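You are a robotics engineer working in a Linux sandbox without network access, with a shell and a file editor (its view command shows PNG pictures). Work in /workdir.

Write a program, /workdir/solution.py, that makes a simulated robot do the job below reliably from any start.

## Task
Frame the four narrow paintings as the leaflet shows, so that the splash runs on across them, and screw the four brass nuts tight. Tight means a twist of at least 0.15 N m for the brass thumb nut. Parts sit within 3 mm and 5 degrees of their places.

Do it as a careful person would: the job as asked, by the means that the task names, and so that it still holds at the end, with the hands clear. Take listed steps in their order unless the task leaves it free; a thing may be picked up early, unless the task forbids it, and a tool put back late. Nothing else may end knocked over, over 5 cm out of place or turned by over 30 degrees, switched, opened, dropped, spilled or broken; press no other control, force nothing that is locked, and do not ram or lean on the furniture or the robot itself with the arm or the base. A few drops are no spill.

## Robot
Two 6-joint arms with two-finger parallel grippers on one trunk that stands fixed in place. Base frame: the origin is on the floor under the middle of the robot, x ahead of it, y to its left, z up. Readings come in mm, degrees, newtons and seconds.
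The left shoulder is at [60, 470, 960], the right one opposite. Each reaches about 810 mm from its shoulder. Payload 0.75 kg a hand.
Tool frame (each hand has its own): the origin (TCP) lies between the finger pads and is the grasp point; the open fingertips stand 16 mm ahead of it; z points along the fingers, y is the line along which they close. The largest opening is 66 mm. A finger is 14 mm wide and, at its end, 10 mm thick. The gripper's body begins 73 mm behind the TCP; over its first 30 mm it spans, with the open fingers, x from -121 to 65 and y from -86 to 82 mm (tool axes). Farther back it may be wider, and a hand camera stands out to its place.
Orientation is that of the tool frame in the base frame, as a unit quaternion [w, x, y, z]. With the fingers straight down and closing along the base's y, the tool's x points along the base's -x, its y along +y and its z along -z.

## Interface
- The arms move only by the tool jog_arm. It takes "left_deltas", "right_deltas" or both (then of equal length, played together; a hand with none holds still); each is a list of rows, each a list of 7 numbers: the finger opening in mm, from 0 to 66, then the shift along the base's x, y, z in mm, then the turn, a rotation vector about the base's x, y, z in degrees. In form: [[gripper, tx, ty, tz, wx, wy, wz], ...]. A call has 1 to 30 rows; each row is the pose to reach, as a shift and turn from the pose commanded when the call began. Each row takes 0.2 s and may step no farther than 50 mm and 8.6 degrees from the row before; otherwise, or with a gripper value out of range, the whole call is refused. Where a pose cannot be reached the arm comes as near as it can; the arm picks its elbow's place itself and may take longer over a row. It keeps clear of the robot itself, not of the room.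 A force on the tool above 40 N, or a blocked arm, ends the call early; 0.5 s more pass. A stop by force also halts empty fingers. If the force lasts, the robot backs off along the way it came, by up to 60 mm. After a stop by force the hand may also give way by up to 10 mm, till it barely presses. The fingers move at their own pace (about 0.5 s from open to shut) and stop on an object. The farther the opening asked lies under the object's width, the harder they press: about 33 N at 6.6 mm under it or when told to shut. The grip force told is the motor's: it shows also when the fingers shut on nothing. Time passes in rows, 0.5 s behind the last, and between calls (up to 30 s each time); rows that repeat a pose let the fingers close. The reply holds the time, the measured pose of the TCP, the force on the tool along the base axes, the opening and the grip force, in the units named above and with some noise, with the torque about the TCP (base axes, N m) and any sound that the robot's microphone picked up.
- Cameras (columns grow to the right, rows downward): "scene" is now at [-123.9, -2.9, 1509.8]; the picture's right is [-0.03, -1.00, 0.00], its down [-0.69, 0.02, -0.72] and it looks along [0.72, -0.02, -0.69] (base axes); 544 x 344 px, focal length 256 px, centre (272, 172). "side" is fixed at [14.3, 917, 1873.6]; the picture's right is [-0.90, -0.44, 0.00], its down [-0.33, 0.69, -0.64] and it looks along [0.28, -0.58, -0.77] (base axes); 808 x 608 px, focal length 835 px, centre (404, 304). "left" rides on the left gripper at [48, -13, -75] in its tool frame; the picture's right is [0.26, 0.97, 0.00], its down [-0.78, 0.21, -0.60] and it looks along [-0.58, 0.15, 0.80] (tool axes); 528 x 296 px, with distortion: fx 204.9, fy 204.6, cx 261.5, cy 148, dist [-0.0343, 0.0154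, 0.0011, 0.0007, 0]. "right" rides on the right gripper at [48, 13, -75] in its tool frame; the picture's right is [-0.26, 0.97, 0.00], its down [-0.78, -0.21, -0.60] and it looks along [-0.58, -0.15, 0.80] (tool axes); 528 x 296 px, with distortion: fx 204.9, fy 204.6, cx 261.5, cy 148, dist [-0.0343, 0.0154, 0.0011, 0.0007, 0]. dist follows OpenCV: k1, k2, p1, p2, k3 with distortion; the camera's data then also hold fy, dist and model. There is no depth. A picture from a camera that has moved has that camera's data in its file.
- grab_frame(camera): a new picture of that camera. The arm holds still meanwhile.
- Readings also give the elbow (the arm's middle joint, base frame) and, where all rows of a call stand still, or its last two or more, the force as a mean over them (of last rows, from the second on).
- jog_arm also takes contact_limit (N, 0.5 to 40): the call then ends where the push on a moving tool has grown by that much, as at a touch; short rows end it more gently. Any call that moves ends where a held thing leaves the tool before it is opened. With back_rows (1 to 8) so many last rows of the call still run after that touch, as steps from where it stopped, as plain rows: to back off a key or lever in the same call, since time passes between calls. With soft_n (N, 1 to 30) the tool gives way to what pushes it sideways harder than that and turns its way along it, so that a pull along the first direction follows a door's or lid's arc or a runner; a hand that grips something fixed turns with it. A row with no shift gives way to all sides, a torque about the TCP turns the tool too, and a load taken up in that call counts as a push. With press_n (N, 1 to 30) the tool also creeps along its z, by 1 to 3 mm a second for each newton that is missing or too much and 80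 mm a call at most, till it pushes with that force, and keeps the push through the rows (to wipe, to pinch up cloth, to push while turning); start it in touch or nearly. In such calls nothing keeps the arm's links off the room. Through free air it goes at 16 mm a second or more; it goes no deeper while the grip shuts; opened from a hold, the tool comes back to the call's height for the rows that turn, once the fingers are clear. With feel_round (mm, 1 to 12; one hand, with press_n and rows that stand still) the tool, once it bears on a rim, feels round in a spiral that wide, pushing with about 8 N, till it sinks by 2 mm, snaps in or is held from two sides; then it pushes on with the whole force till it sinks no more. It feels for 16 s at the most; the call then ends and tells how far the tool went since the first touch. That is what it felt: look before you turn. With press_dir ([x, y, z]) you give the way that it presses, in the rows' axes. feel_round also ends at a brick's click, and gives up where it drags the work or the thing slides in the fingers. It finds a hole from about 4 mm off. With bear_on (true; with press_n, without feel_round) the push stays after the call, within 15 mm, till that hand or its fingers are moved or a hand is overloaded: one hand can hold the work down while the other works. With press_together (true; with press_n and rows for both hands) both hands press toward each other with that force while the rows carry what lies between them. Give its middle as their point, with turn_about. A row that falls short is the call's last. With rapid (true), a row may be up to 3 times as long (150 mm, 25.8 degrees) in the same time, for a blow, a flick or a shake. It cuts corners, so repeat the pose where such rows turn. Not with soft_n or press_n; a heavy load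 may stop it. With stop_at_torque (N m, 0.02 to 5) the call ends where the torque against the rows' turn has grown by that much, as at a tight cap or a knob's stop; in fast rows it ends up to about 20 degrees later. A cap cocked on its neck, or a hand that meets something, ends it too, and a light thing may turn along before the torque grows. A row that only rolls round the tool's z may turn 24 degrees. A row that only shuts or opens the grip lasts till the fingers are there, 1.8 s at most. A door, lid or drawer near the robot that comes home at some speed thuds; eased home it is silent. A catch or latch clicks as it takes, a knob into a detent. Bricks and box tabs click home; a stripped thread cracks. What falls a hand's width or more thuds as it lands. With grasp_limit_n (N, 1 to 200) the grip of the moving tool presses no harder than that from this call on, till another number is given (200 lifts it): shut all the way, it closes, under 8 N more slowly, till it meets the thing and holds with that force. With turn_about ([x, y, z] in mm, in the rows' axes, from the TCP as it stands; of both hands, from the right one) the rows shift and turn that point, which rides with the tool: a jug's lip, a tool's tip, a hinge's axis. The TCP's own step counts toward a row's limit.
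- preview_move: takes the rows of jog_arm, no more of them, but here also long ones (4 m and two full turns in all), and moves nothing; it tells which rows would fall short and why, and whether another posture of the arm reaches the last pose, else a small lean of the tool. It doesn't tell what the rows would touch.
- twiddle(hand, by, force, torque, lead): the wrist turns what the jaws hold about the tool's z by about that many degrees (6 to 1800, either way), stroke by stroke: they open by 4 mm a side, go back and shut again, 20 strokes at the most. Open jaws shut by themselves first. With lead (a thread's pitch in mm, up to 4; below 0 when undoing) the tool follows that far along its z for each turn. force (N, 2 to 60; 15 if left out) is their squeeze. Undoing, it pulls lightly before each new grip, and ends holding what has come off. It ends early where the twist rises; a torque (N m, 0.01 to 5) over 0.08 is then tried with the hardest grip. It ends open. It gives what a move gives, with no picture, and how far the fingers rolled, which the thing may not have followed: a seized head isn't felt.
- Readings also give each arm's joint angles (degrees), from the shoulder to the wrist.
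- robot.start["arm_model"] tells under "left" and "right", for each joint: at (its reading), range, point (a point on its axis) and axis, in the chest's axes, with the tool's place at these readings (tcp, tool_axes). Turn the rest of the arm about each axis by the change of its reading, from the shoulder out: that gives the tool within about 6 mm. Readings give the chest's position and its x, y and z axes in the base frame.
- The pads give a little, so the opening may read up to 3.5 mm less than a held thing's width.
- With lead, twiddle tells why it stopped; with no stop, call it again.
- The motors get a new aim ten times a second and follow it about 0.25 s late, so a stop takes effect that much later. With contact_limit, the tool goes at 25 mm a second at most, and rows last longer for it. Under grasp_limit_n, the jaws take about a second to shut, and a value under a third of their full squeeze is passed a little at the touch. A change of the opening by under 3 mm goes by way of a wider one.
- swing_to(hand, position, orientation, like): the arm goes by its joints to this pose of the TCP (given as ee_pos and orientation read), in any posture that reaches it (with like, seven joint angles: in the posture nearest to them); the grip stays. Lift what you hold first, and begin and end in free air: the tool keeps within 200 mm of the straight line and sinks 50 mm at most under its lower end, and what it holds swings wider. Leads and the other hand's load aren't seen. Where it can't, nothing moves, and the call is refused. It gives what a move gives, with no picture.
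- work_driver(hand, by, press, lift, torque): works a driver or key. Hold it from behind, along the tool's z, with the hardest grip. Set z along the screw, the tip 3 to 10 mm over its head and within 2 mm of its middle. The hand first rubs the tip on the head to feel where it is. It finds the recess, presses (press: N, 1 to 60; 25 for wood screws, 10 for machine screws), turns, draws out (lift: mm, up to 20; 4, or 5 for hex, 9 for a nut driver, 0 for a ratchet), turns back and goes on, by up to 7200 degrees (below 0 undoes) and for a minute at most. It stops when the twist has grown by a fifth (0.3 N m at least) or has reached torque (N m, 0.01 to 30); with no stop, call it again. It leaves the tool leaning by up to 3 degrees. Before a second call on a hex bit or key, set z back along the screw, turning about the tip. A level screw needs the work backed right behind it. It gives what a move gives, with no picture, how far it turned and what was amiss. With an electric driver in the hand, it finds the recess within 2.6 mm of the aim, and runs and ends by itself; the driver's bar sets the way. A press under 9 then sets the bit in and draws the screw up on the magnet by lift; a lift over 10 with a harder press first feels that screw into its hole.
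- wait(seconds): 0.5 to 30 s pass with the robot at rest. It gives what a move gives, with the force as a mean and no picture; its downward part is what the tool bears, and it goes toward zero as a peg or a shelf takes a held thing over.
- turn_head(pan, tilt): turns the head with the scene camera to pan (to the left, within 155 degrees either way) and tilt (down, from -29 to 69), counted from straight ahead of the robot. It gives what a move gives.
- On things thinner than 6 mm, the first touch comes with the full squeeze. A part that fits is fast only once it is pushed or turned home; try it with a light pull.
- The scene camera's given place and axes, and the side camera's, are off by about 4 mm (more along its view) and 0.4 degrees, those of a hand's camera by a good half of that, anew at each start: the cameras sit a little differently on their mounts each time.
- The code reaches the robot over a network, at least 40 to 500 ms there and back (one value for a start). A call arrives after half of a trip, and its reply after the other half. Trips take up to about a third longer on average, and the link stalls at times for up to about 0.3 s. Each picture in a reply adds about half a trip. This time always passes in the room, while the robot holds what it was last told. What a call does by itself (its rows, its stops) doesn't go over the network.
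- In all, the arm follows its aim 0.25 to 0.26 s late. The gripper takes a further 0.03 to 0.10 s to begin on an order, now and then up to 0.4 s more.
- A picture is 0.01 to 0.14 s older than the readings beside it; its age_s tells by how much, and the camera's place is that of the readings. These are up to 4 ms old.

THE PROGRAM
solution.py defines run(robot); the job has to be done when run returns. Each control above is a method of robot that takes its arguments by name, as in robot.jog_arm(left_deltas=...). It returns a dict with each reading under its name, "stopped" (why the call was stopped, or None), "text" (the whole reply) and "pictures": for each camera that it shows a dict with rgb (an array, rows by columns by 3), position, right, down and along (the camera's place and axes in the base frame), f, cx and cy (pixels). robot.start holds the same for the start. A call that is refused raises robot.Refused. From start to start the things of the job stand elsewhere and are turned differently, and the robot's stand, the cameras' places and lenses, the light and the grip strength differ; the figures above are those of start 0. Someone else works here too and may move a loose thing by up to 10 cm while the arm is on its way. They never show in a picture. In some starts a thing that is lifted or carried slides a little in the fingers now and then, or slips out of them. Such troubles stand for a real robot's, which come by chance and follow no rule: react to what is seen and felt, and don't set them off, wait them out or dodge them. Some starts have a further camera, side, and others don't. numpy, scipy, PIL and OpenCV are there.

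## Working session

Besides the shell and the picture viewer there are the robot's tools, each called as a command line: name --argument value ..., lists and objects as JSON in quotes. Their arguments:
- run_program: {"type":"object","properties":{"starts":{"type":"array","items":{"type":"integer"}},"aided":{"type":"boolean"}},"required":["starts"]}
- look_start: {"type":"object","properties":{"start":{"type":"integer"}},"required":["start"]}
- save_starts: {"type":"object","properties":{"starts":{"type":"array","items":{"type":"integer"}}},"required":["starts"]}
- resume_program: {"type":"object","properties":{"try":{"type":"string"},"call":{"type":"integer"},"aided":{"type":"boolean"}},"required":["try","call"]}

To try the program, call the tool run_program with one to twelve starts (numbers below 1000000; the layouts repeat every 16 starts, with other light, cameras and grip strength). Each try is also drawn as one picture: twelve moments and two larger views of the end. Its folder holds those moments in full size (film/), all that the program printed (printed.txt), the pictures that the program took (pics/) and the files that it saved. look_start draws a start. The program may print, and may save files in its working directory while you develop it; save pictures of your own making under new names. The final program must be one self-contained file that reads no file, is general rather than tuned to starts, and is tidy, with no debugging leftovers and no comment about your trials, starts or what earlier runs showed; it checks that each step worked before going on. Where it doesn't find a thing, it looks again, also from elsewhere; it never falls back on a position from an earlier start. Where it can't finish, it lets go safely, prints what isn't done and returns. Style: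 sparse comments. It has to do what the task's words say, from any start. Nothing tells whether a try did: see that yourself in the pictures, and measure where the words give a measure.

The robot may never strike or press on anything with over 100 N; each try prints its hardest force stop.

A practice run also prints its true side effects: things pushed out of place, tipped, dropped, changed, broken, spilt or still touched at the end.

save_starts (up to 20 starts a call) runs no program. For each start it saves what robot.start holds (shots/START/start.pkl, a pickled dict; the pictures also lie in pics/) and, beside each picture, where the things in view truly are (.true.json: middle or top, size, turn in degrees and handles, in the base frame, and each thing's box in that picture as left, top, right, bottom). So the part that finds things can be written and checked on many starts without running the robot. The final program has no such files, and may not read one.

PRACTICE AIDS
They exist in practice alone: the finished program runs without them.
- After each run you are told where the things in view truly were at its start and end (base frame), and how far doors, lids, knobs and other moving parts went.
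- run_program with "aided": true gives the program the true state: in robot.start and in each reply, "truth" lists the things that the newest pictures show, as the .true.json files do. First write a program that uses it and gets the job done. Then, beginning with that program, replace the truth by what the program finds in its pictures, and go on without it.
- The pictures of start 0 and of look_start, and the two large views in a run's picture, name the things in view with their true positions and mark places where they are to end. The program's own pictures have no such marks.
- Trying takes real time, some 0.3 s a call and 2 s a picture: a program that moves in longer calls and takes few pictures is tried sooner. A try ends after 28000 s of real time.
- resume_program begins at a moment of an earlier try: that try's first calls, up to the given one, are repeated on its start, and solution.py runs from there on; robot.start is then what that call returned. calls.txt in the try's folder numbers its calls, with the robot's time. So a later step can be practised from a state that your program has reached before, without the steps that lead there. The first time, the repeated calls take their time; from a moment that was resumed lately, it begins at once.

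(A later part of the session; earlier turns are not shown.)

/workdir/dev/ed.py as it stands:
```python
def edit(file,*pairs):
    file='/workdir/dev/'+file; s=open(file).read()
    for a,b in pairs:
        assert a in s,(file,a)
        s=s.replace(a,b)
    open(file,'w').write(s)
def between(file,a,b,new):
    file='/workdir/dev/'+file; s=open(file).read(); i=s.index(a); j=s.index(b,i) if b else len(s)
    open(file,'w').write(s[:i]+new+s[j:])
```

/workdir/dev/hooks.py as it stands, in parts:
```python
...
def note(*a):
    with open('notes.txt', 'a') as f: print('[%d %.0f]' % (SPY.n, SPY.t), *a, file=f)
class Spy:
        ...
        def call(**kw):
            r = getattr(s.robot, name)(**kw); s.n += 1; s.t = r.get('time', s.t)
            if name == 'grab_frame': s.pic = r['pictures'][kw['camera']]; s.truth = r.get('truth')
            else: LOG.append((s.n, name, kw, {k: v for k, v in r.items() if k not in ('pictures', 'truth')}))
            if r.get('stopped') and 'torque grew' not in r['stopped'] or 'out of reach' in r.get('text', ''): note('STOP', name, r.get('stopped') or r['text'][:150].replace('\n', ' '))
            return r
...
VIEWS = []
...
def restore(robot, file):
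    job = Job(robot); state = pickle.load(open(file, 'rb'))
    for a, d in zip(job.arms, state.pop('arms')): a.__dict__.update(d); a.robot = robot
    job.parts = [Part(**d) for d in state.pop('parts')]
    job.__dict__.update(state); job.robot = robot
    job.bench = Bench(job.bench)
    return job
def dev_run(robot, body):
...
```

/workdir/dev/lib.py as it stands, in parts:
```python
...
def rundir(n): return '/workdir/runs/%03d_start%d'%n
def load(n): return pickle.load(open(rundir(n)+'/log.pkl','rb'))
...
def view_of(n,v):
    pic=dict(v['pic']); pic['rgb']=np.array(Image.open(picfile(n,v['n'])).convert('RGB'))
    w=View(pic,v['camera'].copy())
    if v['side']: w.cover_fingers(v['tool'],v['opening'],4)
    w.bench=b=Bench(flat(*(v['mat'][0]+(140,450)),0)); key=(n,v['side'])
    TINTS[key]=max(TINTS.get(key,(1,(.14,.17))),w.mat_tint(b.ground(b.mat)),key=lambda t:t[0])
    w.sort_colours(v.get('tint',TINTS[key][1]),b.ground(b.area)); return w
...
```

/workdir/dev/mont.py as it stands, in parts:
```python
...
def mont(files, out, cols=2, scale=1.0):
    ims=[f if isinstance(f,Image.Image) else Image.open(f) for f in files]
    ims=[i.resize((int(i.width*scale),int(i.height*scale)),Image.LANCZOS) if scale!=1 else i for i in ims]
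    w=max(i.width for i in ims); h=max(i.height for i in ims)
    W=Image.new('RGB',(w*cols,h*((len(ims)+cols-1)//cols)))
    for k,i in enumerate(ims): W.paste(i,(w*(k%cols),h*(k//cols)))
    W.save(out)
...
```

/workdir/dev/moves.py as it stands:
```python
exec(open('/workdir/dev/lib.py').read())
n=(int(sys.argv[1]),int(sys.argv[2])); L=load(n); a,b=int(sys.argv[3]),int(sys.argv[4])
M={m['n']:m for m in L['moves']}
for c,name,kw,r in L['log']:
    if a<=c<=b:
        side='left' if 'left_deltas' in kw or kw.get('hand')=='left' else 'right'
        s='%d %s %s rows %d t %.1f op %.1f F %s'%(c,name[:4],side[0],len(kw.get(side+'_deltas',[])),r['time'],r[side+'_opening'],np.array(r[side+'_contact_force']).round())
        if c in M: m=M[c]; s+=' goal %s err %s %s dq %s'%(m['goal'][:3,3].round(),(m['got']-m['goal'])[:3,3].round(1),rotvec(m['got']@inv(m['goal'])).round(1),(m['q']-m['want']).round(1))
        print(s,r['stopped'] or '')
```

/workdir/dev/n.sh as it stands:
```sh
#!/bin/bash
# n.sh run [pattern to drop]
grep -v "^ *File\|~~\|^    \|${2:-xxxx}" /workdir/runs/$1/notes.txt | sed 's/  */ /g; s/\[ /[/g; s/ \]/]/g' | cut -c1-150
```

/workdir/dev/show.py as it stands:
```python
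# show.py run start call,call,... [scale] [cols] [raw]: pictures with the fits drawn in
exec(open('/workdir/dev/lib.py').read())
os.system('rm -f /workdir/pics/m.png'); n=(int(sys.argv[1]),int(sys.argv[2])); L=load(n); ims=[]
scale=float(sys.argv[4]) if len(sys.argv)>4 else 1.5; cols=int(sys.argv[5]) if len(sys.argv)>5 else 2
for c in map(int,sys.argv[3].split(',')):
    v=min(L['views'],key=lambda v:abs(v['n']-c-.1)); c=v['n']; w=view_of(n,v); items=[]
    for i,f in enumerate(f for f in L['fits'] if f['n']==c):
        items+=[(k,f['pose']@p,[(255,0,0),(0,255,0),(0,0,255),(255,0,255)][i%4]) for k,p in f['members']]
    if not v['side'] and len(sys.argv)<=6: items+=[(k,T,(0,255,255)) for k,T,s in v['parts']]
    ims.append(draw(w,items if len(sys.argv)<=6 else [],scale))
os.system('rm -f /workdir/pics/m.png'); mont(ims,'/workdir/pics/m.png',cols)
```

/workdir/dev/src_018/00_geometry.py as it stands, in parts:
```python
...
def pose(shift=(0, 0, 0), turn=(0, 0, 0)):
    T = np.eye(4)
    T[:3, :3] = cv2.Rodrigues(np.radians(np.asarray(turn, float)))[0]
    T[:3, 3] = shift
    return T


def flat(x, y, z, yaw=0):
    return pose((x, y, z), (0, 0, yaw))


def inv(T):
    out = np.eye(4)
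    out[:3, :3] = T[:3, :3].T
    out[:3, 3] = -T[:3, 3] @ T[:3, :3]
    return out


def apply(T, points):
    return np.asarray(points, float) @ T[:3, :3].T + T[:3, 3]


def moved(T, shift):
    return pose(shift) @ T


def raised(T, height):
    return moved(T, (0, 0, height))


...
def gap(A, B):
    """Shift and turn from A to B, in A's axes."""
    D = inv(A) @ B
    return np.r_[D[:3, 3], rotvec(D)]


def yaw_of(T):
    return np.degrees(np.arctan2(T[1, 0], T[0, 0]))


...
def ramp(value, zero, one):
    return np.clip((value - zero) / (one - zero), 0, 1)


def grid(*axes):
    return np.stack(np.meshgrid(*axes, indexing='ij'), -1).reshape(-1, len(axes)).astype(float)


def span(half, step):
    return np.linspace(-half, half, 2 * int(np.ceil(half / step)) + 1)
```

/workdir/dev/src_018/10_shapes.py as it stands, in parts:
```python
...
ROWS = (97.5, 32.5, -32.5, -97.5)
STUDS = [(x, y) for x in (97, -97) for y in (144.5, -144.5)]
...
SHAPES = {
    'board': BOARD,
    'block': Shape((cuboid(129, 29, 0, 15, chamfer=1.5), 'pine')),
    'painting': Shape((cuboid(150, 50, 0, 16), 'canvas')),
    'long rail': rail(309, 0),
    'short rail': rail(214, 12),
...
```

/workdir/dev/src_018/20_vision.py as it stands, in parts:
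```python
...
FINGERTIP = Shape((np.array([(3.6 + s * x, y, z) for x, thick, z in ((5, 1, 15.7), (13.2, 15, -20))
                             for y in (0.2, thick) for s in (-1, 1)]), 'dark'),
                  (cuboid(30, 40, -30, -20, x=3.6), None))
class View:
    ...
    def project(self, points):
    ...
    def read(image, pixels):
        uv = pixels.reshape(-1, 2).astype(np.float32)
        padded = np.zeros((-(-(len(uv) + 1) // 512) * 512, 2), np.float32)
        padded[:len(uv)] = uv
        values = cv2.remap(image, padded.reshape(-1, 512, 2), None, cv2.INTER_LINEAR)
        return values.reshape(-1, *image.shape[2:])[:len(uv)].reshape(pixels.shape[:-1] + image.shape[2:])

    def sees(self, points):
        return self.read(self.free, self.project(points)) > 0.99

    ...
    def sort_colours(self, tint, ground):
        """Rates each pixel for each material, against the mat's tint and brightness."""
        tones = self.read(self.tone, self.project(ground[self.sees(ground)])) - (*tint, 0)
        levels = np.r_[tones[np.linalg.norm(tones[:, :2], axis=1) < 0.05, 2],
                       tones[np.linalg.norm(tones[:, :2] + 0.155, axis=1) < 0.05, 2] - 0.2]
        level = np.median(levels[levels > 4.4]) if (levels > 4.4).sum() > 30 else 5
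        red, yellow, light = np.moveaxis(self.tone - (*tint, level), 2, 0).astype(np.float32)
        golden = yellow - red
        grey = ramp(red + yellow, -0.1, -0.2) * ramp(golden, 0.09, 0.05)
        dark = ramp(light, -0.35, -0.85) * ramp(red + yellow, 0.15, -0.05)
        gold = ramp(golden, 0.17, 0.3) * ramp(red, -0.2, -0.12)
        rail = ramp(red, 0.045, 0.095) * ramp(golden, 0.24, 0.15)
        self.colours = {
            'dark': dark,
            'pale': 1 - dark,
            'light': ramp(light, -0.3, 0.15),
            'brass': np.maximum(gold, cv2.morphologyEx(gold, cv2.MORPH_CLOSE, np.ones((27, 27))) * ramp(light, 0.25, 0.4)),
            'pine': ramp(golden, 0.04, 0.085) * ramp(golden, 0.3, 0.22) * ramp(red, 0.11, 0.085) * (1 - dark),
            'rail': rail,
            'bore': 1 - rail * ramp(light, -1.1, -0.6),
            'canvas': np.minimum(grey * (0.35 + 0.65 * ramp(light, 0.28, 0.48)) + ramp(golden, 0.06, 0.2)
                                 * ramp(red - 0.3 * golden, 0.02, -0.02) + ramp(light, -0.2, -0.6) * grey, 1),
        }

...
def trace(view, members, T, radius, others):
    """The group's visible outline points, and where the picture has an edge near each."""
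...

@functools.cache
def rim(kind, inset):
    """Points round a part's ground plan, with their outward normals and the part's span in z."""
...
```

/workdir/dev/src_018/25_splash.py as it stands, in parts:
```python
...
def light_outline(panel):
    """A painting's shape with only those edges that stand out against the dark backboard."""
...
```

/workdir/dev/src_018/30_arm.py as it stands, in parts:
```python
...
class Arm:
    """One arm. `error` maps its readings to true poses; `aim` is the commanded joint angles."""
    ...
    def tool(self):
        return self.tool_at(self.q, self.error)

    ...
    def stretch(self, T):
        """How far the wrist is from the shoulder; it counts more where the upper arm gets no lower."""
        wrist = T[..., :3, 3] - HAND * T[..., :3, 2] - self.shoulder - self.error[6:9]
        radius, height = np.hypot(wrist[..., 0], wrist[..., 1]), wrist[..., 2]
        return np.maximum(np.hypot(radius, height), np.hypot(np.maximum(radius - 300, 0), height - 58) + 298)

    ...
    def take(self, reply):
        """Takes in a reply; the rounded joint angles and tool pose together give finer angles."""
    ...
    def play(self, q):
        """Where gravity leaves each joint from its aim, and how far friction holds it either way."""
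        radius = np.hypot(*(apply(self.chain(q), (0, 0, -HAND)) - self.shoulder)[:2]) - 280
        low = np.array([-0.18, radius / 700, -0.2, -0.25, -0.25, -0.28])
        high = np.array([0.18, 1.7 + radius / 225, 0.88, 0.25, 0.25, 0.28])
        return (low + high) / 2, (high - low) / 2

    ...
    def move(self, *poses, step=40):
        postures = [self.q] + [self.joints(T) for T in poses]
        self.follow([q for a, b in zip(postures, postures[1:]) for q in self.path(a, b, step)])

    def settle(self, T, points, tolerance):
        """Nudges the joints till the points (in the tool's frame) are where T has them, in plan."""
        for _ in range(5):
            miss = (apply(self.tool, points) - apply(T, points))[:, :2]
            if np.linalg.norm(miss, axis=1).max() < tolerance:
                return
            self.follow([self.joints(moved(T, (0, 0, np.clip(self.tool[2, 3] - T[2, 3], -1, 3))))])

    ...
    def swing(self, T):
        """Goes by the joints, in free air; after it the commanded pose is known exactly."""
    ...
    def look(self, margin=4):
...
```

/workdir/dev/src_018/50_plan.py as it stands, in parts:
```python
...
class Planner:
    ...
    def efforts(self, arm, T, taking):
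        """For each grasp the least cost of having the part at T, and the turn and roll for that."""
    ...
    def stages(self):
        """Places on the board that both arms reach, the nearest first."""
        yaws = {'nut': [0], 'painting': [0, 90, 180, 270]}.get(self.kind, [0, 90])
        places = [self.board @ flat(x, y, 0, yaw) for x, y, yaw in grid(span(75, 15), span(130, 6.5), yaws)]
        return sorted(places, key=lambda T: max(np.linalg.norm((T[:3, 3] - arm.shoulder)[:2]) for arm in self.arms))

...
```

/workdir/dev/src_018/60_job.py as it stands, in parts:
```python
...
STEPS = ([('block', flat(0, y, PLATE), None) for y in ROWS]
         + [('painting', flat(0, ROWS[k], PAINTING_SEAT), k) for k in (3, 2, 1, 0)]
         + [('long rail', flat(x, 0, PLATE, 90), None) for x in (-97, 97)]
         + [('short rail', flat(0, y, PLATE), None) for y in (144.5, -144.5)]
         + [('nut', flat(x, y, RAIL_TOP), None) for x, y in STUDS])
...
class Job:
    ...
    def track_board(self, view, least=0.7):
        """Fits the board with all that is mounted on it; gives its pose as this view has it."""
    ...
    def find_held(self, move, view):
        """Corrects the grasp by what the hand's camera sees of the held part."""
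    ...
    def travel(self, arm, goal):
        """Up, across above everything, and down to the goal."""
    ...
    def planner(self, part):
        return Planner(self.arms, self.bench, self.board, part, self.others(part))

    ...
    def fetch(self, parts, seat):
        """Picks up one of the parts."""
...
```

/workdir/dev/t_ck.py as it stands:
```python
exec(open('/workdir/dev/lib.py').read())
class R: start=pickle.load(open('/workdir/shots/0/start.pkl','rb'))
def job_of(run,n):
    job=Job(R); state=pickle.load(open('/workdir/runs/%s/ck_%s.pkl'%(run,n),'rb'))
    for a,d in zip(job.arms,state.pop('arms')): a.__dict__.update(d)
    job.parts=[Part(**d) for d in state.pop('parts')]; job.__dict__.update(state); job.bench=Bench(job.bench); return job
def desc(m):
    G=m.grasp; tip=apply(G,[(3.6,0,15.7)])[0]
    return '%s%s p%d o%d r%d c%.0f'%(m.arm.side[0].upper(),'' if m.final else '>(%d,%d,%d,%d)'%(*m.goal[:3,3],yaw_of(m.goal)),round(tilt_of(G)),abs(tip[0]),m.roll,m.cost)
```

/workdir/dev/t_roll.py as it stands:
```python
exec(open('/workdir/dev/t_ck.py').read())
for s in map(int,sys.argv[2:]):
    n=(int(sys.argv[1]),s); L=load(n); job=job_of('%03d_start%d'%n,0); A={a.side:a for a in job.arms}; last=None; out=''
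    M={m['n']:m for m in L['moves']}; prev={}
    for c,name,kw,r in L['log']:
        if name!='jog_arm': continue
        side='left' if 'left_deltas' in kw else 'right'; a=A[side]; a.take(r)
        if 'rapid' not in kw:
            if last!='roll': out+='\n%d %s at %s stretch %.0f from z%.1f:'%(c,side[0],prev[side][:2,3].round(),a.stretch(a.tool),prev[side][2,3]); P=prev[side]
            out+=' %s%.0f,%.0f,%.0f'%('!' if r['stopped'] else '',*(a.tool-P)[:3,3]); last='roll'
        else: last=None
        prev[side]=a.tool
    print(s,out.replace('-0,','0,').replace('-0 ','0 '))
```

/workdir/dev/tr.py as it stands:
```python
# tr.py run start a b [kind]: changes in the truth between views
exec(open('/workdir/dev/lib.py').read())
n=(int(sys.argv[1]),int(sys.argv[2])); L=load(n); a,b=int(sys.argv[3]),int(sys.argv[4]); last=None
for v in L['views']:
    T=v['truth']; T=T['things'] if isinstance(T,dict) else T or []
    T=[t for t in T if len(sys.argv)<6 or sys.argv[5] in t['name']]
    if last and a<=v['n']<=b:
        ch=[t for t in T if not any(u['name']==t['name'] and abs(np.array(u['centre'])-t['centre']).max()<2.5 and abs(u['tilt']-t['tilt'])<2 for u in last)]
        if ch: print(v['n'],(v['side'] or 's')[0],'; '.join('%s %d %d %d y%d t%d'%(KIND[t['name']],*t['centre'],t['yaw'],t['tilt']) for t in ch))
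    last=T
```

View /workdir/pics/m.png

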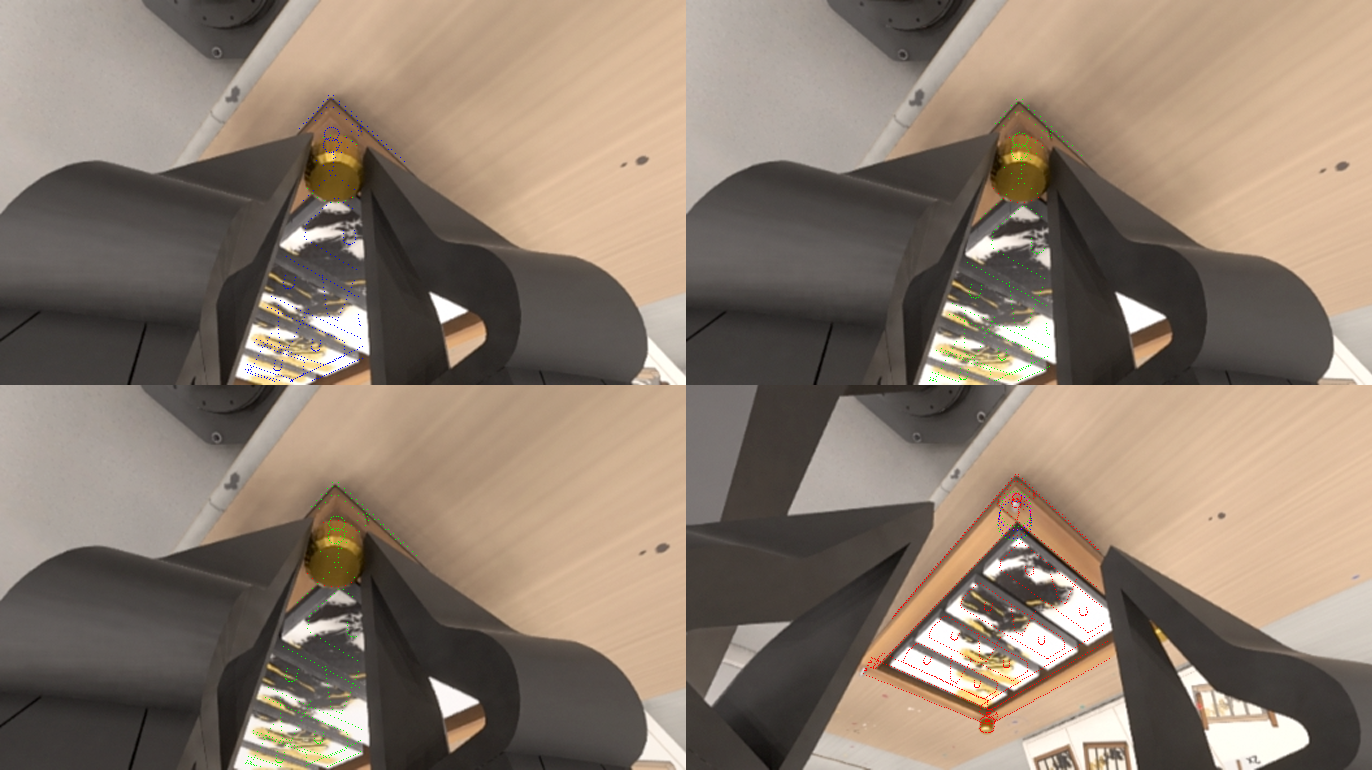

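```bash
cd /workdir && cat > dev/zoom.py <<'E'
# zoom.py run start call[:u,v] ... : best board fit with the traced edges (green hit, red miss), crop round the tool or (u,v)
exec(open('/workdir/dev/lib.py').read())
def members_of(v,f):
    out=[]; panel=iter((3,2,1,0))
    for k,p in f['members']:
        out.append((light_outline(int(np.argmin(abs(np.array(ROWS)-p[1,3])))) if k=='tip' and len(f['members'])>2 else SHAPES.get(k,FINGERTIP),p))
    return out
def traced(w,members,T,others,scale,box=None):
    P,N,G,W,Ln=trace(w,members,T,2,others); uv=w.project(apply(T,P)); r=G-(uv*N).sum(1); hit=ramp(W,0.05,0.3)*ramp(abs(r),1.5,0.7)
    a=cv2.resize((255*(w.rgb/255)**.8).astype(np.uint8),None,fx=scale,fy=scale,interpolation=cv2.INTER_CUBIC)
    for u,h in zip(uv,hit): cv2.circle(a,tuple(int(x) for x in np.round((u+.5)*scale-.5)),1,(0,255,0) if h>.5 else (255,0,0),-1)
    im=Image.fromarray(a); return im.crop([int(b*scale) for b in box]) if box else im
if __name__=='__main__' and len(sys.argv)>3:
    ims=[]
    for arg in sys.argv[3:]:
        s,c=arg.split(':') if ':' in arg else (sys.argv[2],arg); n=(int(sys.argv[1]),int(s)); L=load(n)
        v=min(L['views'],key=lambda v:abs(v['n']-int(c)-.1)); w=view_of(n,v)
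        f=max((f for f in L['fits'] if f['n']==v['n'] and f['members'][0][0]=='board'),key=lambda f:f['match']); print(v['n'],f['match'],gap(f['guess'],f['pose']))
        ims.append(traced(w,members_of(v,f),f['pose'],[(SHAPES[k],p) for k,p in f['others']],2.4,(110,0,410,230)))
    mont(ims,'/workdir/pics/m.png',2)
E
python dev/zoom.py 18 3 468 470 13:534 13:441
```

```text
468 0.8166737296080357 [ 0.55  6.76  1.29 -0.04 -0.12  2.12]
470 0.6735993744294045 [-0.02  0.08  0.32  0.06  0.01  0.07]
534 0.7641195026956265 [ 0.81  6.63  0.69 -0.03  0.33 -2.1 ]
442 0.7287749069844374 [-0.13 -0.16  0.13 -0.07 -0.07  0.22]
```

View /workdir/pics/m.png

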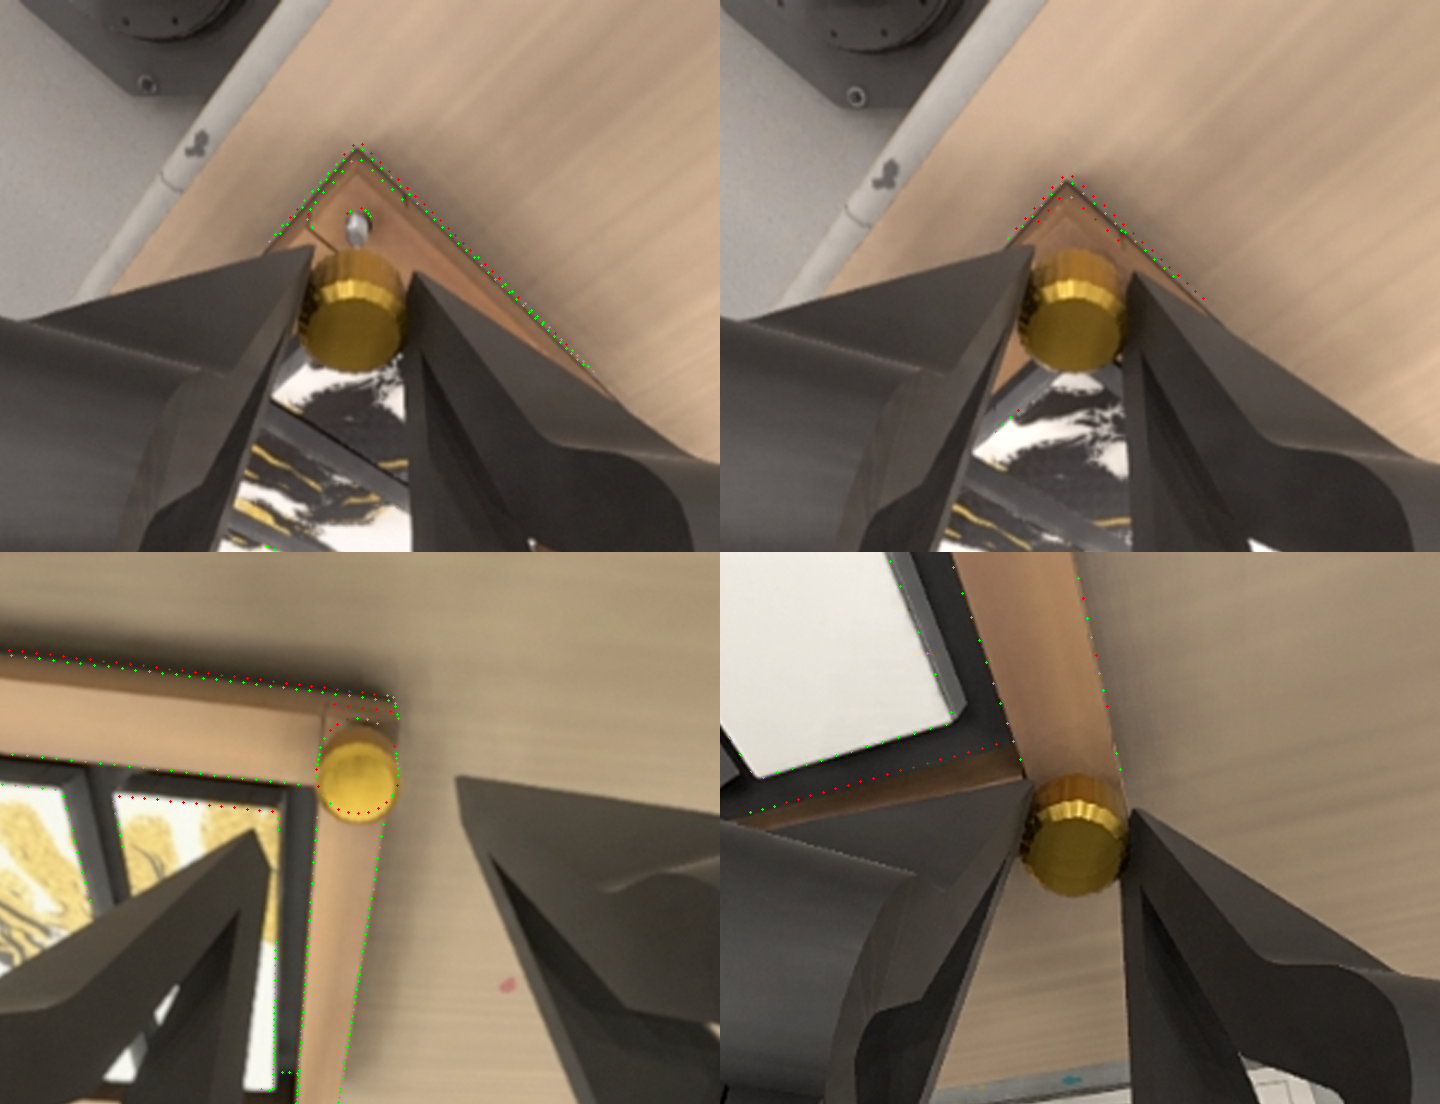

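```bash
cd /workdir && cat > dev/t_nut.py <<'E'
exec(open('/workdir/dev/lib.py').read())
import re
for s in map(int,sys.argv[2:]):
    n=(int(sys.argv[1]),s); L=load(n); notes=open(rundir(n)+'/notes.txt').read().split('\n'); V={v['n']:v for v in L['views']}; kind=None; tag=''
    for l in notes:
        m=re.match(r'\[(\d+) \d+\] (.*)',l)
        if not m: continue
        c,t=int(m[1]),m[2]
        if t.startswith('plan'):
            if t.split()[1]=='nut' and kind!='p': print(); print(s,end=' ')
            kind='p' if t.split()[1]=='nut' else None
        elif t in('d','w'): tag=t
        elif t[0]=='>' and kind:
            kind='n'; v=V[c]; T=v['truth']; T=T['things'] if isinstance(T,dict) else T
            N=min((t for t in T if 'nut' in t['name']),key=lambda t:np.linalg.norm(t['centre']-v['tool'][:3,3]))
            x=t.split(); print('|%d%s %s %s %s %s'%(c,tag,x[1],x[2],x[3],x[-1]),np.array(N['centre']).astype(int) if np.linalg.norm(N['centre']-v['tool'][:3,3])<40 else '',end=' '); tag=''
        elif t.startswith('put') and kind:
            v=V[c]; T=v['truth']; T=T['things'] if isinstance(T,dict) else T
            N=min((t for t in T if 'nut' in t['name']),key=lambda t:np.linalg.norm(t['centre']-v['tool'][:3,3])); print('| put',np.array(N['centre']).astype(int),end='')
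E
python dev/t_nut.py 18 3 13 43 | cut -c1-250
```

```text
3 |358d -1.7 1.2 12.1 m0.83 [495 100 799] |361d -1.1 -0.5 6.6 m0.81 [495  98 793] |364w 1.5 0.6 4.4 m0.94 [495  98 790] | put [495  98 790]| put [498  98 784]
3 |421 0.6 0.2 15.1 m0.98  |423d 2.4 0.6 8.1 m0.98  |426w 1.2 -0.0 1.9 m0.96  | put [498  98 784]| put [498  98 784]
3 |470 -0.4 1.6 13.5 m0.67 [303  96 800] |473d 0.6 0.3 6.7 m0.72 [303  95 793] |476w 2.0 -0.3 5.2 m0.68 [302  93 793] | put [498  98 784]
3 
13 |440d -0.2 0.2 12.5 m0.77 [546 179 798] |442d 1.3 -0.3 7.2 m0.73 [547 178 793] |445w 0.3 0.4 4.3 m0.78 [547 179 790] | put [547 179 790]| put [547 181 784]
13 |525 -0.2 -0.1 12.9 m0.95  |527d 0.5 0.0 4.8 m0.94  | put [554 171 784]
13 
43 |378d 0.1 0.5 13.0 m0.93 [507 235 797] |380d 1.0 0.9 5.4 m0.93 [508 235 790] | put [508 235 790]| put [510 235 784]
43 |470 -1.4 0.3 9.6 m0.88 [493 -71 795] |475d 1.2 0.2 4.6 m0.87 [493 -71 790] | put [494 -70 790]| put [491 -75 784]
43 |530 -0.9 0.3 14.5 m0.76  |534d 0.6 -0.1 7.7 m0.76  |537w 1.0 -0.5 5.1 m0.92  | put [518 214 784]| put [518 213 784]
43 
```

```bash
cd /workdir && grep -l feel_round runs/*/calls.txt | head; grep -l "press_n" runs/*/calls.txt | head; grep -l twiddle runs/*/calls.txt | head; ls dev/; python dev/tr.py 18 36 165 440 | grep -v "^[0-9]* . \(block\|painting\|long rail\|short rail\) [0-9 -]*y[0-9-]* t[0-9]*$" | cut -c1-200 | tail -22
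```

```text
runs/016_start3/calls.txt
art.pkl
base.py
build.sh
cam.py
ck.sh
colors.py
ed.py
fiterr.py
fitfinger.py
fitfric.py
hooks.py
jbase.py
kin.py
lib.py
mont.py
moves.py
n.sh
p_a.py
p_b.py
p_data.py
pnp0.py
pnp3.pkl
s.sh
show.py
showg.py
showj.py
showw.py
src
src_016
src_017
src_018
t_board.py
t_ck.py
t_held.py
t_ins.py
t_local.py
t_nut.py
t_plan.py
t_roll.py
t_survey.py
tr.py
track0.py
wbase.py
zoom.py
313 r painting 400 -105 769 y-90 t6; long rail 307 -8 829 y-90 t1
326 r painting 401 -102 769 y-90 t6; long rail 309 -5 787 y-90 t0
361 r board 402 -7 765 y-91 t0; block 401 -39 759 y179 t0; block 400 -104 759 y-1 t0; painting 402 25 763 y-91 t0; block 402 25 759 y-1 t0; painting 401 -40 763 y-91 t0; painting 396 -104 769 y-91 t6;
404 l board 403 -9 765 y-90 t0; block 403 -41 759 y180 t0; painting 404 88 763 y-90 t0; block 402 -106 759 y0 t0; block 403 89 759 y0 t0; painting 396 -106 769 y-90 t6; long rail 305 -8 764 y-90 t0
428 r block 402 -39 759 y179 t0; block 402 -104 759 y-1 t0; block 403 26 759 y-1 t0
```

```bash
cd /workdir && python dev/moves.py 18 36 304 313 | cut -c1-150; python dev/show.py 18 36 304,308,313,333 1.3 2 raw; dev/n.sh 018_start36 spread | awk -F'[][ ]' '$2>=304 && $2<=309' | cut -c1-120 | head -20
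```

```text
305 jog_ l rows 16 t 485.3 op 66.1 F [-0. -0. -0.] goal [250. 570. 960.] err [-2.8  0.2 -1.1] [-0.2  0.2 -0.1] dq [-0.4 -0.2  0.4  0.   0.1 -0.6] 
306 jog_ r rows 16 t 489.2 op 65.9 F [-2. -3. -0.] goal [ 315. -143.  880.] err [-0.6 -0.3  1.9] [ 0.1 -0.2  0.1] dq [ 0.1 -0.4  0.2 -0.2  0.   0.1] 
308 jog_ r rows 6 t 491.5 op 25.5 F [-3. -3. -1.] goal [ 315. -114.  812.] err [-2.1  0.5 -0.2] [ 0.  -0.   0.2] dq [ 0.3 -0.1  0.2 -0.  -0.1  0.1] 
310 jog_ r rows 6 t 493.8 op 24.8 F [-4. -3.  6.] goal [ 315. -113.  779.] err [-0.3  0.4  4.8] [-0.  -0.2 -0.1] dq [ 0.1 -0.6 -0.  -0.2  0.6  0.3] 
311 jog_ r rows 2 t 495.2 op 19.4 F [-2. -2.  7.] 
312 jog_ r rows 6 t 497.1 op 19.4 F [ 2.  3. -1.] goal [ 314. -114.  848.] err [ 1.4 -0.  -0.3] [-0.1 -0.1  0.3] dq [-0.1  0.2 -0.2 -0.2  0.1 -0.3] 
[304 481] fit board m 0.96 e 0.84 n 777 d [-0.2 0.3 1.3 0. -0. -0.5] sd [0.3 0.1 0.2 0.1 0.2 0.1]
[304 481] fit long rail m 0.98 e 0.98 n 440 d [-0.2 1.4 -2.7 1. -1.1 -0.1] sd [0.6 0.2 1.6 0.6 0.6 0.1]
[304 481] put [-0.2 1.4 -2.7 1. -1.1 -0.1] m0.98
[304 481] plan long rail right p0 o114 r0 c3 at [316. -4. 751.]
[307 489] fit long rail m 0.95 e 0.84 n 430 d [0.3 0.2 -0.3 -0.1 0. -0.] sd [0.4 0.3 0.9 0.6 0.2 0.1]
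[307 489] plan long rail right p0 o114 r0 c3 at [317. -4. 750.]
[309 492] fit long rail m 0.92 e 0.99 n 413 d [-1.4 0.6 -0.7 0.3 0.1 -0.2] sd [0.1 0.2 0.8 0.5 0.2 0.1]
```

View /workdir/pics/m.png

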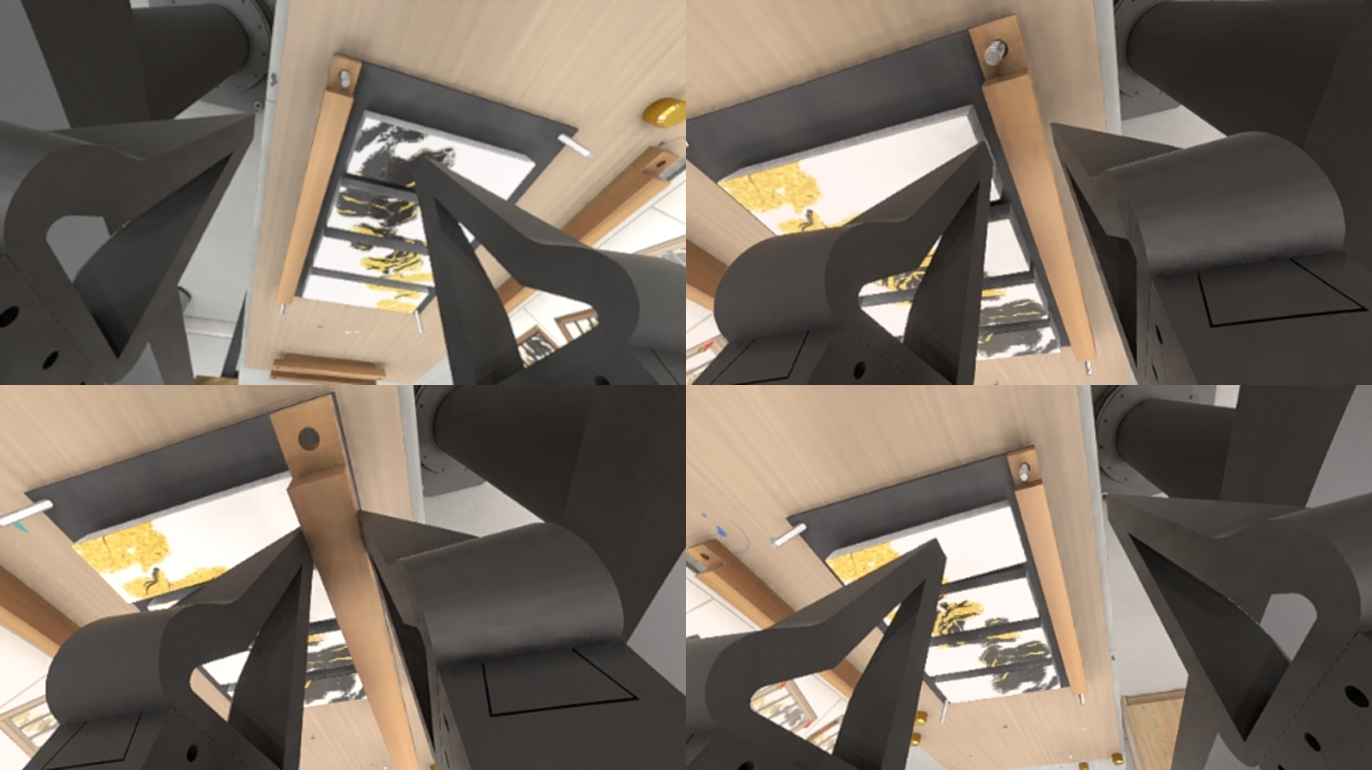

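```bash
cd /workdir && python - <<'E'
exec(open('dev/t_ck.py').read())
job=job_of('018_start8',5)
for p in job.parts: print(p.kind,p.state,p.panel,p.pose[:3,3].round(),round(yaw_of(p.pose))) if p.kind=='painting' else 0
part=[p for p in job.parts if p.panel==2][0]; pl=job.planner(part); seat=job.board@STEPS[5][1]
for a in job.arms:
    print(a.side,'take',pl.efforts(a,part.pose,True)[0].round(0)); print('seat',pl.efforts(a,seat,False)[0].round(0))
st=[T for T in map(pl.resting,pl.stages()) if T is not None]; print(len(st)); print([(tuple(T[:3,3].round().astype(int).tolist()),round(yaw_of(T))) for T in st[:44:4]])
E
python dev/tr.py 18 43 400 470 board; python dev/moves.py 18 43 407 446 | cut -c1-100 | head -30
```

```text
painting mounted 3 [ 412. -194.  755.] 0
painting loose 1 [328. 177. 746.] -87
painting loose 2 [638. 228. 740.] 74
painting loose 0 [483. 389. 740.] 79
left take [inf inf inf inf inf inf inf inf inf inf inf inf inf inf inf inf inf inf inf inf inf inf inf inf inf inf inf inf inf inf inf inf inf inf inf inf inf inf inf inf inf inf inf inf inf inf inf inf]
seat [inf inf inf inf inf inf inf inf inf inf inf inf inf inf inf inf inf inf inf inf inf inf inf inf inf inf inf inf inf inf inf inf inf inf inf inf inf inf inf inf inf inf inf inf inf inf inf inf]
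right take [inf inf inf inf inf inf inf inf inf inf inf inf inf inf inf inf inf inf inf inf inf inf inf inf inf inf inf inf inf inf inf inf inf inf inf inf inf inf inf inf inf inf inf inf inf inf inf inf]
seat [ 0.  0.  1.  1.  1.  1.  0.  0.  0.  0.  1.  1.  1.  1.  0.  0.  0.  0.  0.  1.  1.  1.  0.  0.  1.  1.  2. inf inf inf  1.  1.  1.  1.  1.  2. inf inf  1.  1.  1.  1.  1.  1.  2. inf  1.  1.]
188
[((366, -26, 767), 90), ((381, -26, 767), 90), ((381, -32, 767), 90), ((366, -45, 767), 90), ((396, -32, 767), 0), ((366, -52, 767), 90), ((411, -25, 767), 90), ((366, -58, 767), 90), ((411, -32, 767), -180), ((396, -45, 767), 90), ((366, -65, 767), 90)]
419 l board 409 91 765 y-93 t0
421 l board 409 88 765 y-93 t0
407 jog_ l rows 2 t 660.8 op 24.6 F [-6.  3.  0.] 
408 jog_ l rows 4 t 662.2 op 24.6 F [ 0. -0. -0.] goal [509. 239. 816.] err [-0.8  0.1 -3.9] [0.1 0.
409 jog_ l rows 4 t 663.7 op 65.7 F [ 4. -1. -1.] goal [508. 239. 842.] err [-0.6 -0.1 -3.7] [0.1 0.
410 swin l rows 0 t 664.5 op 65.7 F [-0.  0. -1.] 
411 jog_ l rows 4 t 666.0 op 65.7 F [ 4. -1.  2.] goal [524. 218. 897.] err [-0.5  0.4  2.1] [-0.  -
413 jog_ l rows 5 t 673.2 op 4.4 F [ 9. -5. -0.] 
414 jog_ l rows 7 t 675.2 op 4.4 F [ 8. -4. -1.] 
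415 jog_ l rows 9 t 677.7 op 4.4 F [-3.  2. -2.] goal [495. 268. 819.] err [-0.   1.2  0.3] [ 0.1  0
417 jog_ l rows 4 t 681.0 op 4.4 F [-5.  2. -1.] goal [495. 267. 774.] err [-0.5  0.9  1. ] [ 0.1  0
418 jog_ l rows 8 t 683.3 op 4.4 F [ 3.  2. -1.] goal [494. 246. 774.] err [3.3 5.8 1.4] [ 0.1 -0.  
420 jog_ l rows 5 t 685.3 op 4.4 F [-2.  5.  0.] goal [497. 242. 774.] err [3.2 5.8 1.6] [ 0.3 -0.  
422 jog_ l rows 5 t 687.5 op 4.3 F [ 0.  5. -1.] goal [499. 239. 774.] err [3.1 6.  1.5] [0.1 0.  0.
424 jog_ l rows 4 t 689.4 op 4.4 F [-0.  3. -1.] goal [501. 238. 774.] err [2.3 4.8 1.8] [-0.  -0.2 
426 jog_ l rows 4 t 691.4 op 4.3 F [0. 4. 0.] goal [502. 238. 774.] err [2.3 4.4 1.5] [0.3 0.1 0.5] 
428 jog_ l rows 4 t 693.3 op 4.1 F [1. 3. 4.] goal [503. 238. 774.] err [2.3 5.  0.6] [ 0.3 -0.1  0.
430 jog_ l rows 4 t 695.1 op 4.6 F [ 1.  2. -0.] goal [502. 238. 774.] err [2.4 4.8 0.8] [ 0.2 -0.1 
432 jog_ l rows 4 t 697.0 op 4.5 F [1. 3. 0.] goal [503. 238. 774.] err [2.4 4.2 0.9] [ 0.2 -0.2  0.
434 jog_ l rows 6 t 699.4 op 4.6 F [ 7. -4. -0.] goal [504. 249. 814.] err [ 0.1 -0.7 -2.6] [-0.  -0
435 jog_ l rows 2 t 700.6 op 9.0 F [ 2.  0. -2.] 
436 jog_ l rows 4 t 702.1 op 9.0 F [ 3. -2. -0.] goal [504. 248. 832.] err [-0.2 -0.1  0.3] [-0.1  0
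437 jog_ l rows 13 t 705.3 op 66.2 F [2. 0. 0.] goal [250. 570. 960.] err [-0.2  1.1  0.8] [ 0.1 -0.
438 swin l rows 0 t 706.2 op 66.2 F [ 2. -0.  0.] 
440 jog_ l rows 15 t 710.1 op 3.0 F [ 2. -1. -1.] goal [504. 253. 819.] err [-1.4 -0.7 -1.2] [ 0.1  
442 jog_ l rows 4 t 718.7 op 3.0 F [-2.  1. -0.] goal [503. 256. 774.] err [-0.4 -0.5  1.3] [ 0.  -0
443 jog_ l rows 6 t 720.6 op 3.0 F [ 3. -1. -0.] goal [502. 241. 774.] err [0.5 1.3 1.5] [ 0.1 -0.  
445 jog_ l rows 4 t 727.8 op 2.8 F [-2.  3.  0.] goal [502. 237. 774.] err [2.1 3.8 1.4] [ 0.2 -0.2 
```

```bash
cd /workdir && python - <<'E'
exec(open('dev/t_ck.py').read())
rows=[]
for n in [(18,s) for s in (1,3,8,13,36,43)]+[(17,s) for s in (0,1,3,15)]:
    L=load(n); A={s:Arm(R,s) for s in ('left','right')}; prev={}
    for c,name,kw,r in L['log']:
        if name!='jog_arm': prev={}; continue
        side='left' if 'left_deltas' in kw else 'right'; D=np.array(kw[side+'_deltas']); a=A[side]; a.take(r)
        if abs(D[:,1:]).max()<1e-6 and side in prev and not prev[side][2]:
            rows.append(np.r_[a.stretch(a.tool),a.q-prev[side][0],a.tool[2,3]-prev[side][1],D[-1,0]])
        prev[side]=(a.q,a.tool[2,3],r['stopped'])
X=np.array(rows)
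for lo,hi in ((0,450),(450,520),(520,560),(560,575),(575,585),(585,610)):
    for nm,m in (('shut',X[:,8]==0),('open',X[:,8]>0)):
        Y=X[(X[:,0]>lo)&(X[:,0]<=hi)&m]
        if len(Y): print(lo,hi,nm,len(Y),'sd',Y[:,1:8].std(0),'mean z %.1f'%Y[:,7].mean(),'max',abs(Y[:,7]).max().round(1))
print(X[X[:,0]>580].round(1)[:,[0,2,3,5,7,8]])
E
```

```text
0 450 shut 72 sd [0.06 0.02 0.04 0.24 0.1  0.32 0.12] mean z 0.2 max 0.6
0 450 open 43 sd [0.06 0.02 0.05 0.26 0.1  0.39 0.23] mean z 0.2 max 0.8
450 520 shut 37 sd [0.05 0.02 0.09 0.1  0.1  0.27 0.34] mean z 0.2 max 1.5
450 520 open 52 sd [0.03 0.02 0.07 0.14 0.12 0.28 0.28] mean z 0.1 max 1.4
520 560 shut 43 sd [0.03 0.02 0.08 0.11 0.15 0.22 0.32] mean z 0.4 max 1.5
520 560 open 54 sd [0.02 0.02 0.12 0.08 0.18 0.22 0.48] mean z 0.1 max 2.4
560 575 shut 10 sd [0.02 0.03 0.12 0.09 0.19 0.12 0.49] mean z 0.5 max 1.4
560 575 open 19 sd [0.02 0.01 0.19 0.07 0.2  0.03 0.96] mean z 0.2 max 4.1
575 585 shut 14 sd [0.05 0.08 0.23 0.1  0.27 0.32 0.48] mean z 0.5 max 1.2
575 585 open 14 sd [0.07 0.02 0.12 0.08 0.18 0.29 0.61] mean z 0.1 max 1.7
585 610 shut 8 sd [0.02 0.04 0.03 0.18 0.09 0.16 0.4 ] mean z 0.4 max 1.3
585 610 open 13 sd [0.05 0.07 0.35 0.2  0.33 0.24 2.15] mean z 0.6 max 6.7
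[[585.   -0.1   0.3  -0.7   0.    0. ]
 [589.3  -0.   -0.    0.    0.2  33.7]
 [584.8  -0.   -0.    0.    0.5   0. ]
 [594.9  -0.    0.3  -0.2  -1.2  23.9]
 [585.1   0.   -0.   -0.2   0.1   0. ]
 [590.    0.   -0.1   0.1   0.2  54.4]
 [591.4  -0.   -0.   -0.    0.1   0. ]
 [593.7  -0.1  -0.    0.    1.3   0. ]
 [588.2  -0.1   0.2  -0.4  -0.3  24.9]
 [595.6  -0.2  -0.8   0.9   6.7   5. ]
 [592.   -0.    0.1  -0.   -0.4  66. ]
 [593.1  -0.1   0.   -0.2   0.6   0. ]
 [584.4  -0.    0.1  -0.    0.1  66. ]
 [583.   -0.    0.2  -0.2  -0.3   0. ]
 [590.8  -0.    0.   -0.    0.3   0. ]
 [585.8   0.   -0.1  -0.1  -0.3  33.4]
 [588.3   0.   -0.   -0.   -0.1   0. ]
 [596.9  -0.    0.1   0.3  -0.6  33. ]
 [593.1   0.    0.    0.   -0.1  54. ]
 [594.    0.   -0.1   0.    0.   54. ]
 [589.6   0.   -0.1   0.    0.4   0. ]
 [580.5  -0.   -0.3   0.3   1.7  25. ]
 [580.7  -0.   -0.1   0.    0.5   0. ]
 [594.1   0.   -0.9   0.4   4.1  33. ]
 [582.2  -0.   -0.2   0.1   1.2   0. ]
 [591.6   0.   -0.1  -0.2   0.3   0. ]
 [593.8  -0.    0.2  -0.2  -0.9  33. ]
 [591.6  -0.1   0.1   0.1   0.1  54. ]]
```

```bash
cd /workdir && python - <<'E'
exec(open('dev/lib.py').read())
ims=[]
for s,c,box in ((3,468,(235,70,285,120)),(36,308,(215,15,265,65)),(43,376,None),(13,438,None),(3,356,None),(36,437,None)):
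    n=(18,s); L=load(n); v=min(L['views'],key=lambda v:abs(v['n']-c-.1)); w=view_of(n,v)
    if box is None:
        P=apply(v['board'],[(x,y,35) for x,y in STUDS]); P=P[np.linalg.norm(P-v['tool'][:3,3],axis=1).argmin()]; u=w.project(P).astype(int); box=(u[0]-25,u[1]-25,u[0]+25,u[1]+25)
    t=w.tone-(*v['tint'],0); red,yel=t[...,0],t[...,1]; grey=ramp(red+yel,-0.1,-0.2)*ramp(yel-red,0.09,0.05)*w.colours['pale']
    a=Image.fromarray(w.rgb.astype(np.uint8)).crop(box).resize((220,220),Image.BICUBIC); b=Image.fromarray((255*grey).astype(np.uint8)).convert('RGB').crop(box).resize((220,220),Image.NEAREST); ims.append((a,b)); print(s,v['n'])
mont([a for a,b in ims]+[b for a,b in ims],'pics/m.png',6)
E
```

```text
3 468
36 309
43 376
13 438
3 356
36 437
```

View /workdir/pics/m.png

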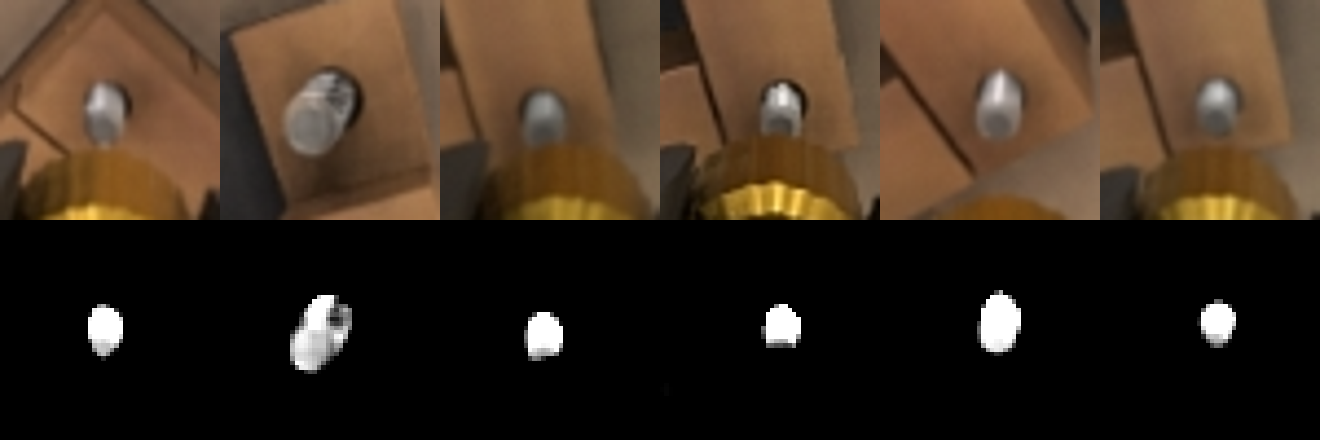

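```bash
cd /workdir
python - <<'E'
exec(open('dev/ed.py').read())
edit('src/20_vision.py',("            'pale': 1 - dark,\n","            'pale': 1 - dark,\n            'steel': grey * (1 - dark),\n"),
("@functools.cache\ndef rim(kind, inset):",'''def find_stud(view, seat):
    """The nut's seat, moved to where the picture shows the stud; None if it does not show."""
    places = grid(span(8, 0.5), span(8, 0.5), [4.5])
    for _ in range(2):
        points = apply(seat, places[np.linalg.norm(places[:, :2], axis=1) < 8])
        steel = view.read(view.colours['steel'], view.project(points)) * view.sees(points)
        if not 15 < steel.sum() / 4 < 90:
            return None
        seat = moved(seat, np.average(points, 0, steel) - points.mean(0))
    return seat


@functools.cache
def rim(kind, inset):'''))
E
cat > dev/p_f.py <<'E'
CK = eval(open('/workdir/dev/ck.txt').read())
def tnut(arm):
    T = SPY.grab_frame(camera=arm.side).get('truth'); T = T['things'] if isinstance(T, dict) else T
    n = min((t for t in T if 'nut' in t['name']), key=lambda t: np.linalg.norm(np.array(t['centre']) - arm.tool[:3, 3]))
    VIEWS.append(dict(VIEWS[-1], n=SPY.n))
    return ' '.join('%s t%d' % (np.array(t['centre']).astype(int), t['tilt']) for t in [n] + [t for t in T if 'board' in t['name']])
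def body(robot):
    job = restore(robot, '/workdir/runs/%s/ck_%d.pkl' % CK[:2])
    job.fetch([p for p in job.parts if p.kind == 'nut'], STEPS[12][1]); move = job.move; arm = move.arm
    for seat in (STEPS[12][1], STEPS[14][1]):
        yaw = yaw_of(inv(job.board) @ move.goal); seat = seat @ flat(0, 0, 0, yaw if seat[0, 3] > 0 else yaw - 30)
        for off, press, wide in (((0, 0), 6, 4), ((3, 0), 6, 4), ((0, -3), 6, 5), ((-2.5, 2.5), 10, 5), ((0, 3), 3, 5)):
            job.travel(arm, raised(job.board @ seat, 50) @ move.grasp); arm.swing(arm.tool)
            view = job.look(arm); job.find_held(move, view); b = job.track_board(view, 0.4); stud = find_stud(view, job.board @ seat)
            note('stud', gap(job.board @ seat, stud)[:3])
            above = stud @ pose((*off, 12)) @ move.grasp
            arm.move(above); arm.settle(above, np.zeros((1, 3)), 0.7); t = SPY.t
            r = robot.jog_arm(**{arm.side + '_deltas': [[0] * 7] * 2}, press_n=press, feel_round=wide, press_dir=[0, 0, -1]); arm.take(r); arm.aim = arm.q - arm.play(arm.q)[0]
            note('feel', off, press, wide, 't%.0f' % (SPY.t - t), gap(stud, arm.tool @ inv(move.grasp))[:3].round(1), 'F', r[arm.side + '_contact_force'], tnut(arm)); note('TEXT', r['stopped'], r['text'].split('time:')[0][:300], r['text'].split('tilt:')[-1][15:300])
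def run(robot): dev_run(robot, body)
E
dev/ck.sh p_f.py 018_start43 12 13
```

```text
[367 551] CHECKPOINT 12 call 367
1 2.2 s swing_to
2 4.6 s swing_to
3 5.9 s turn_head
```

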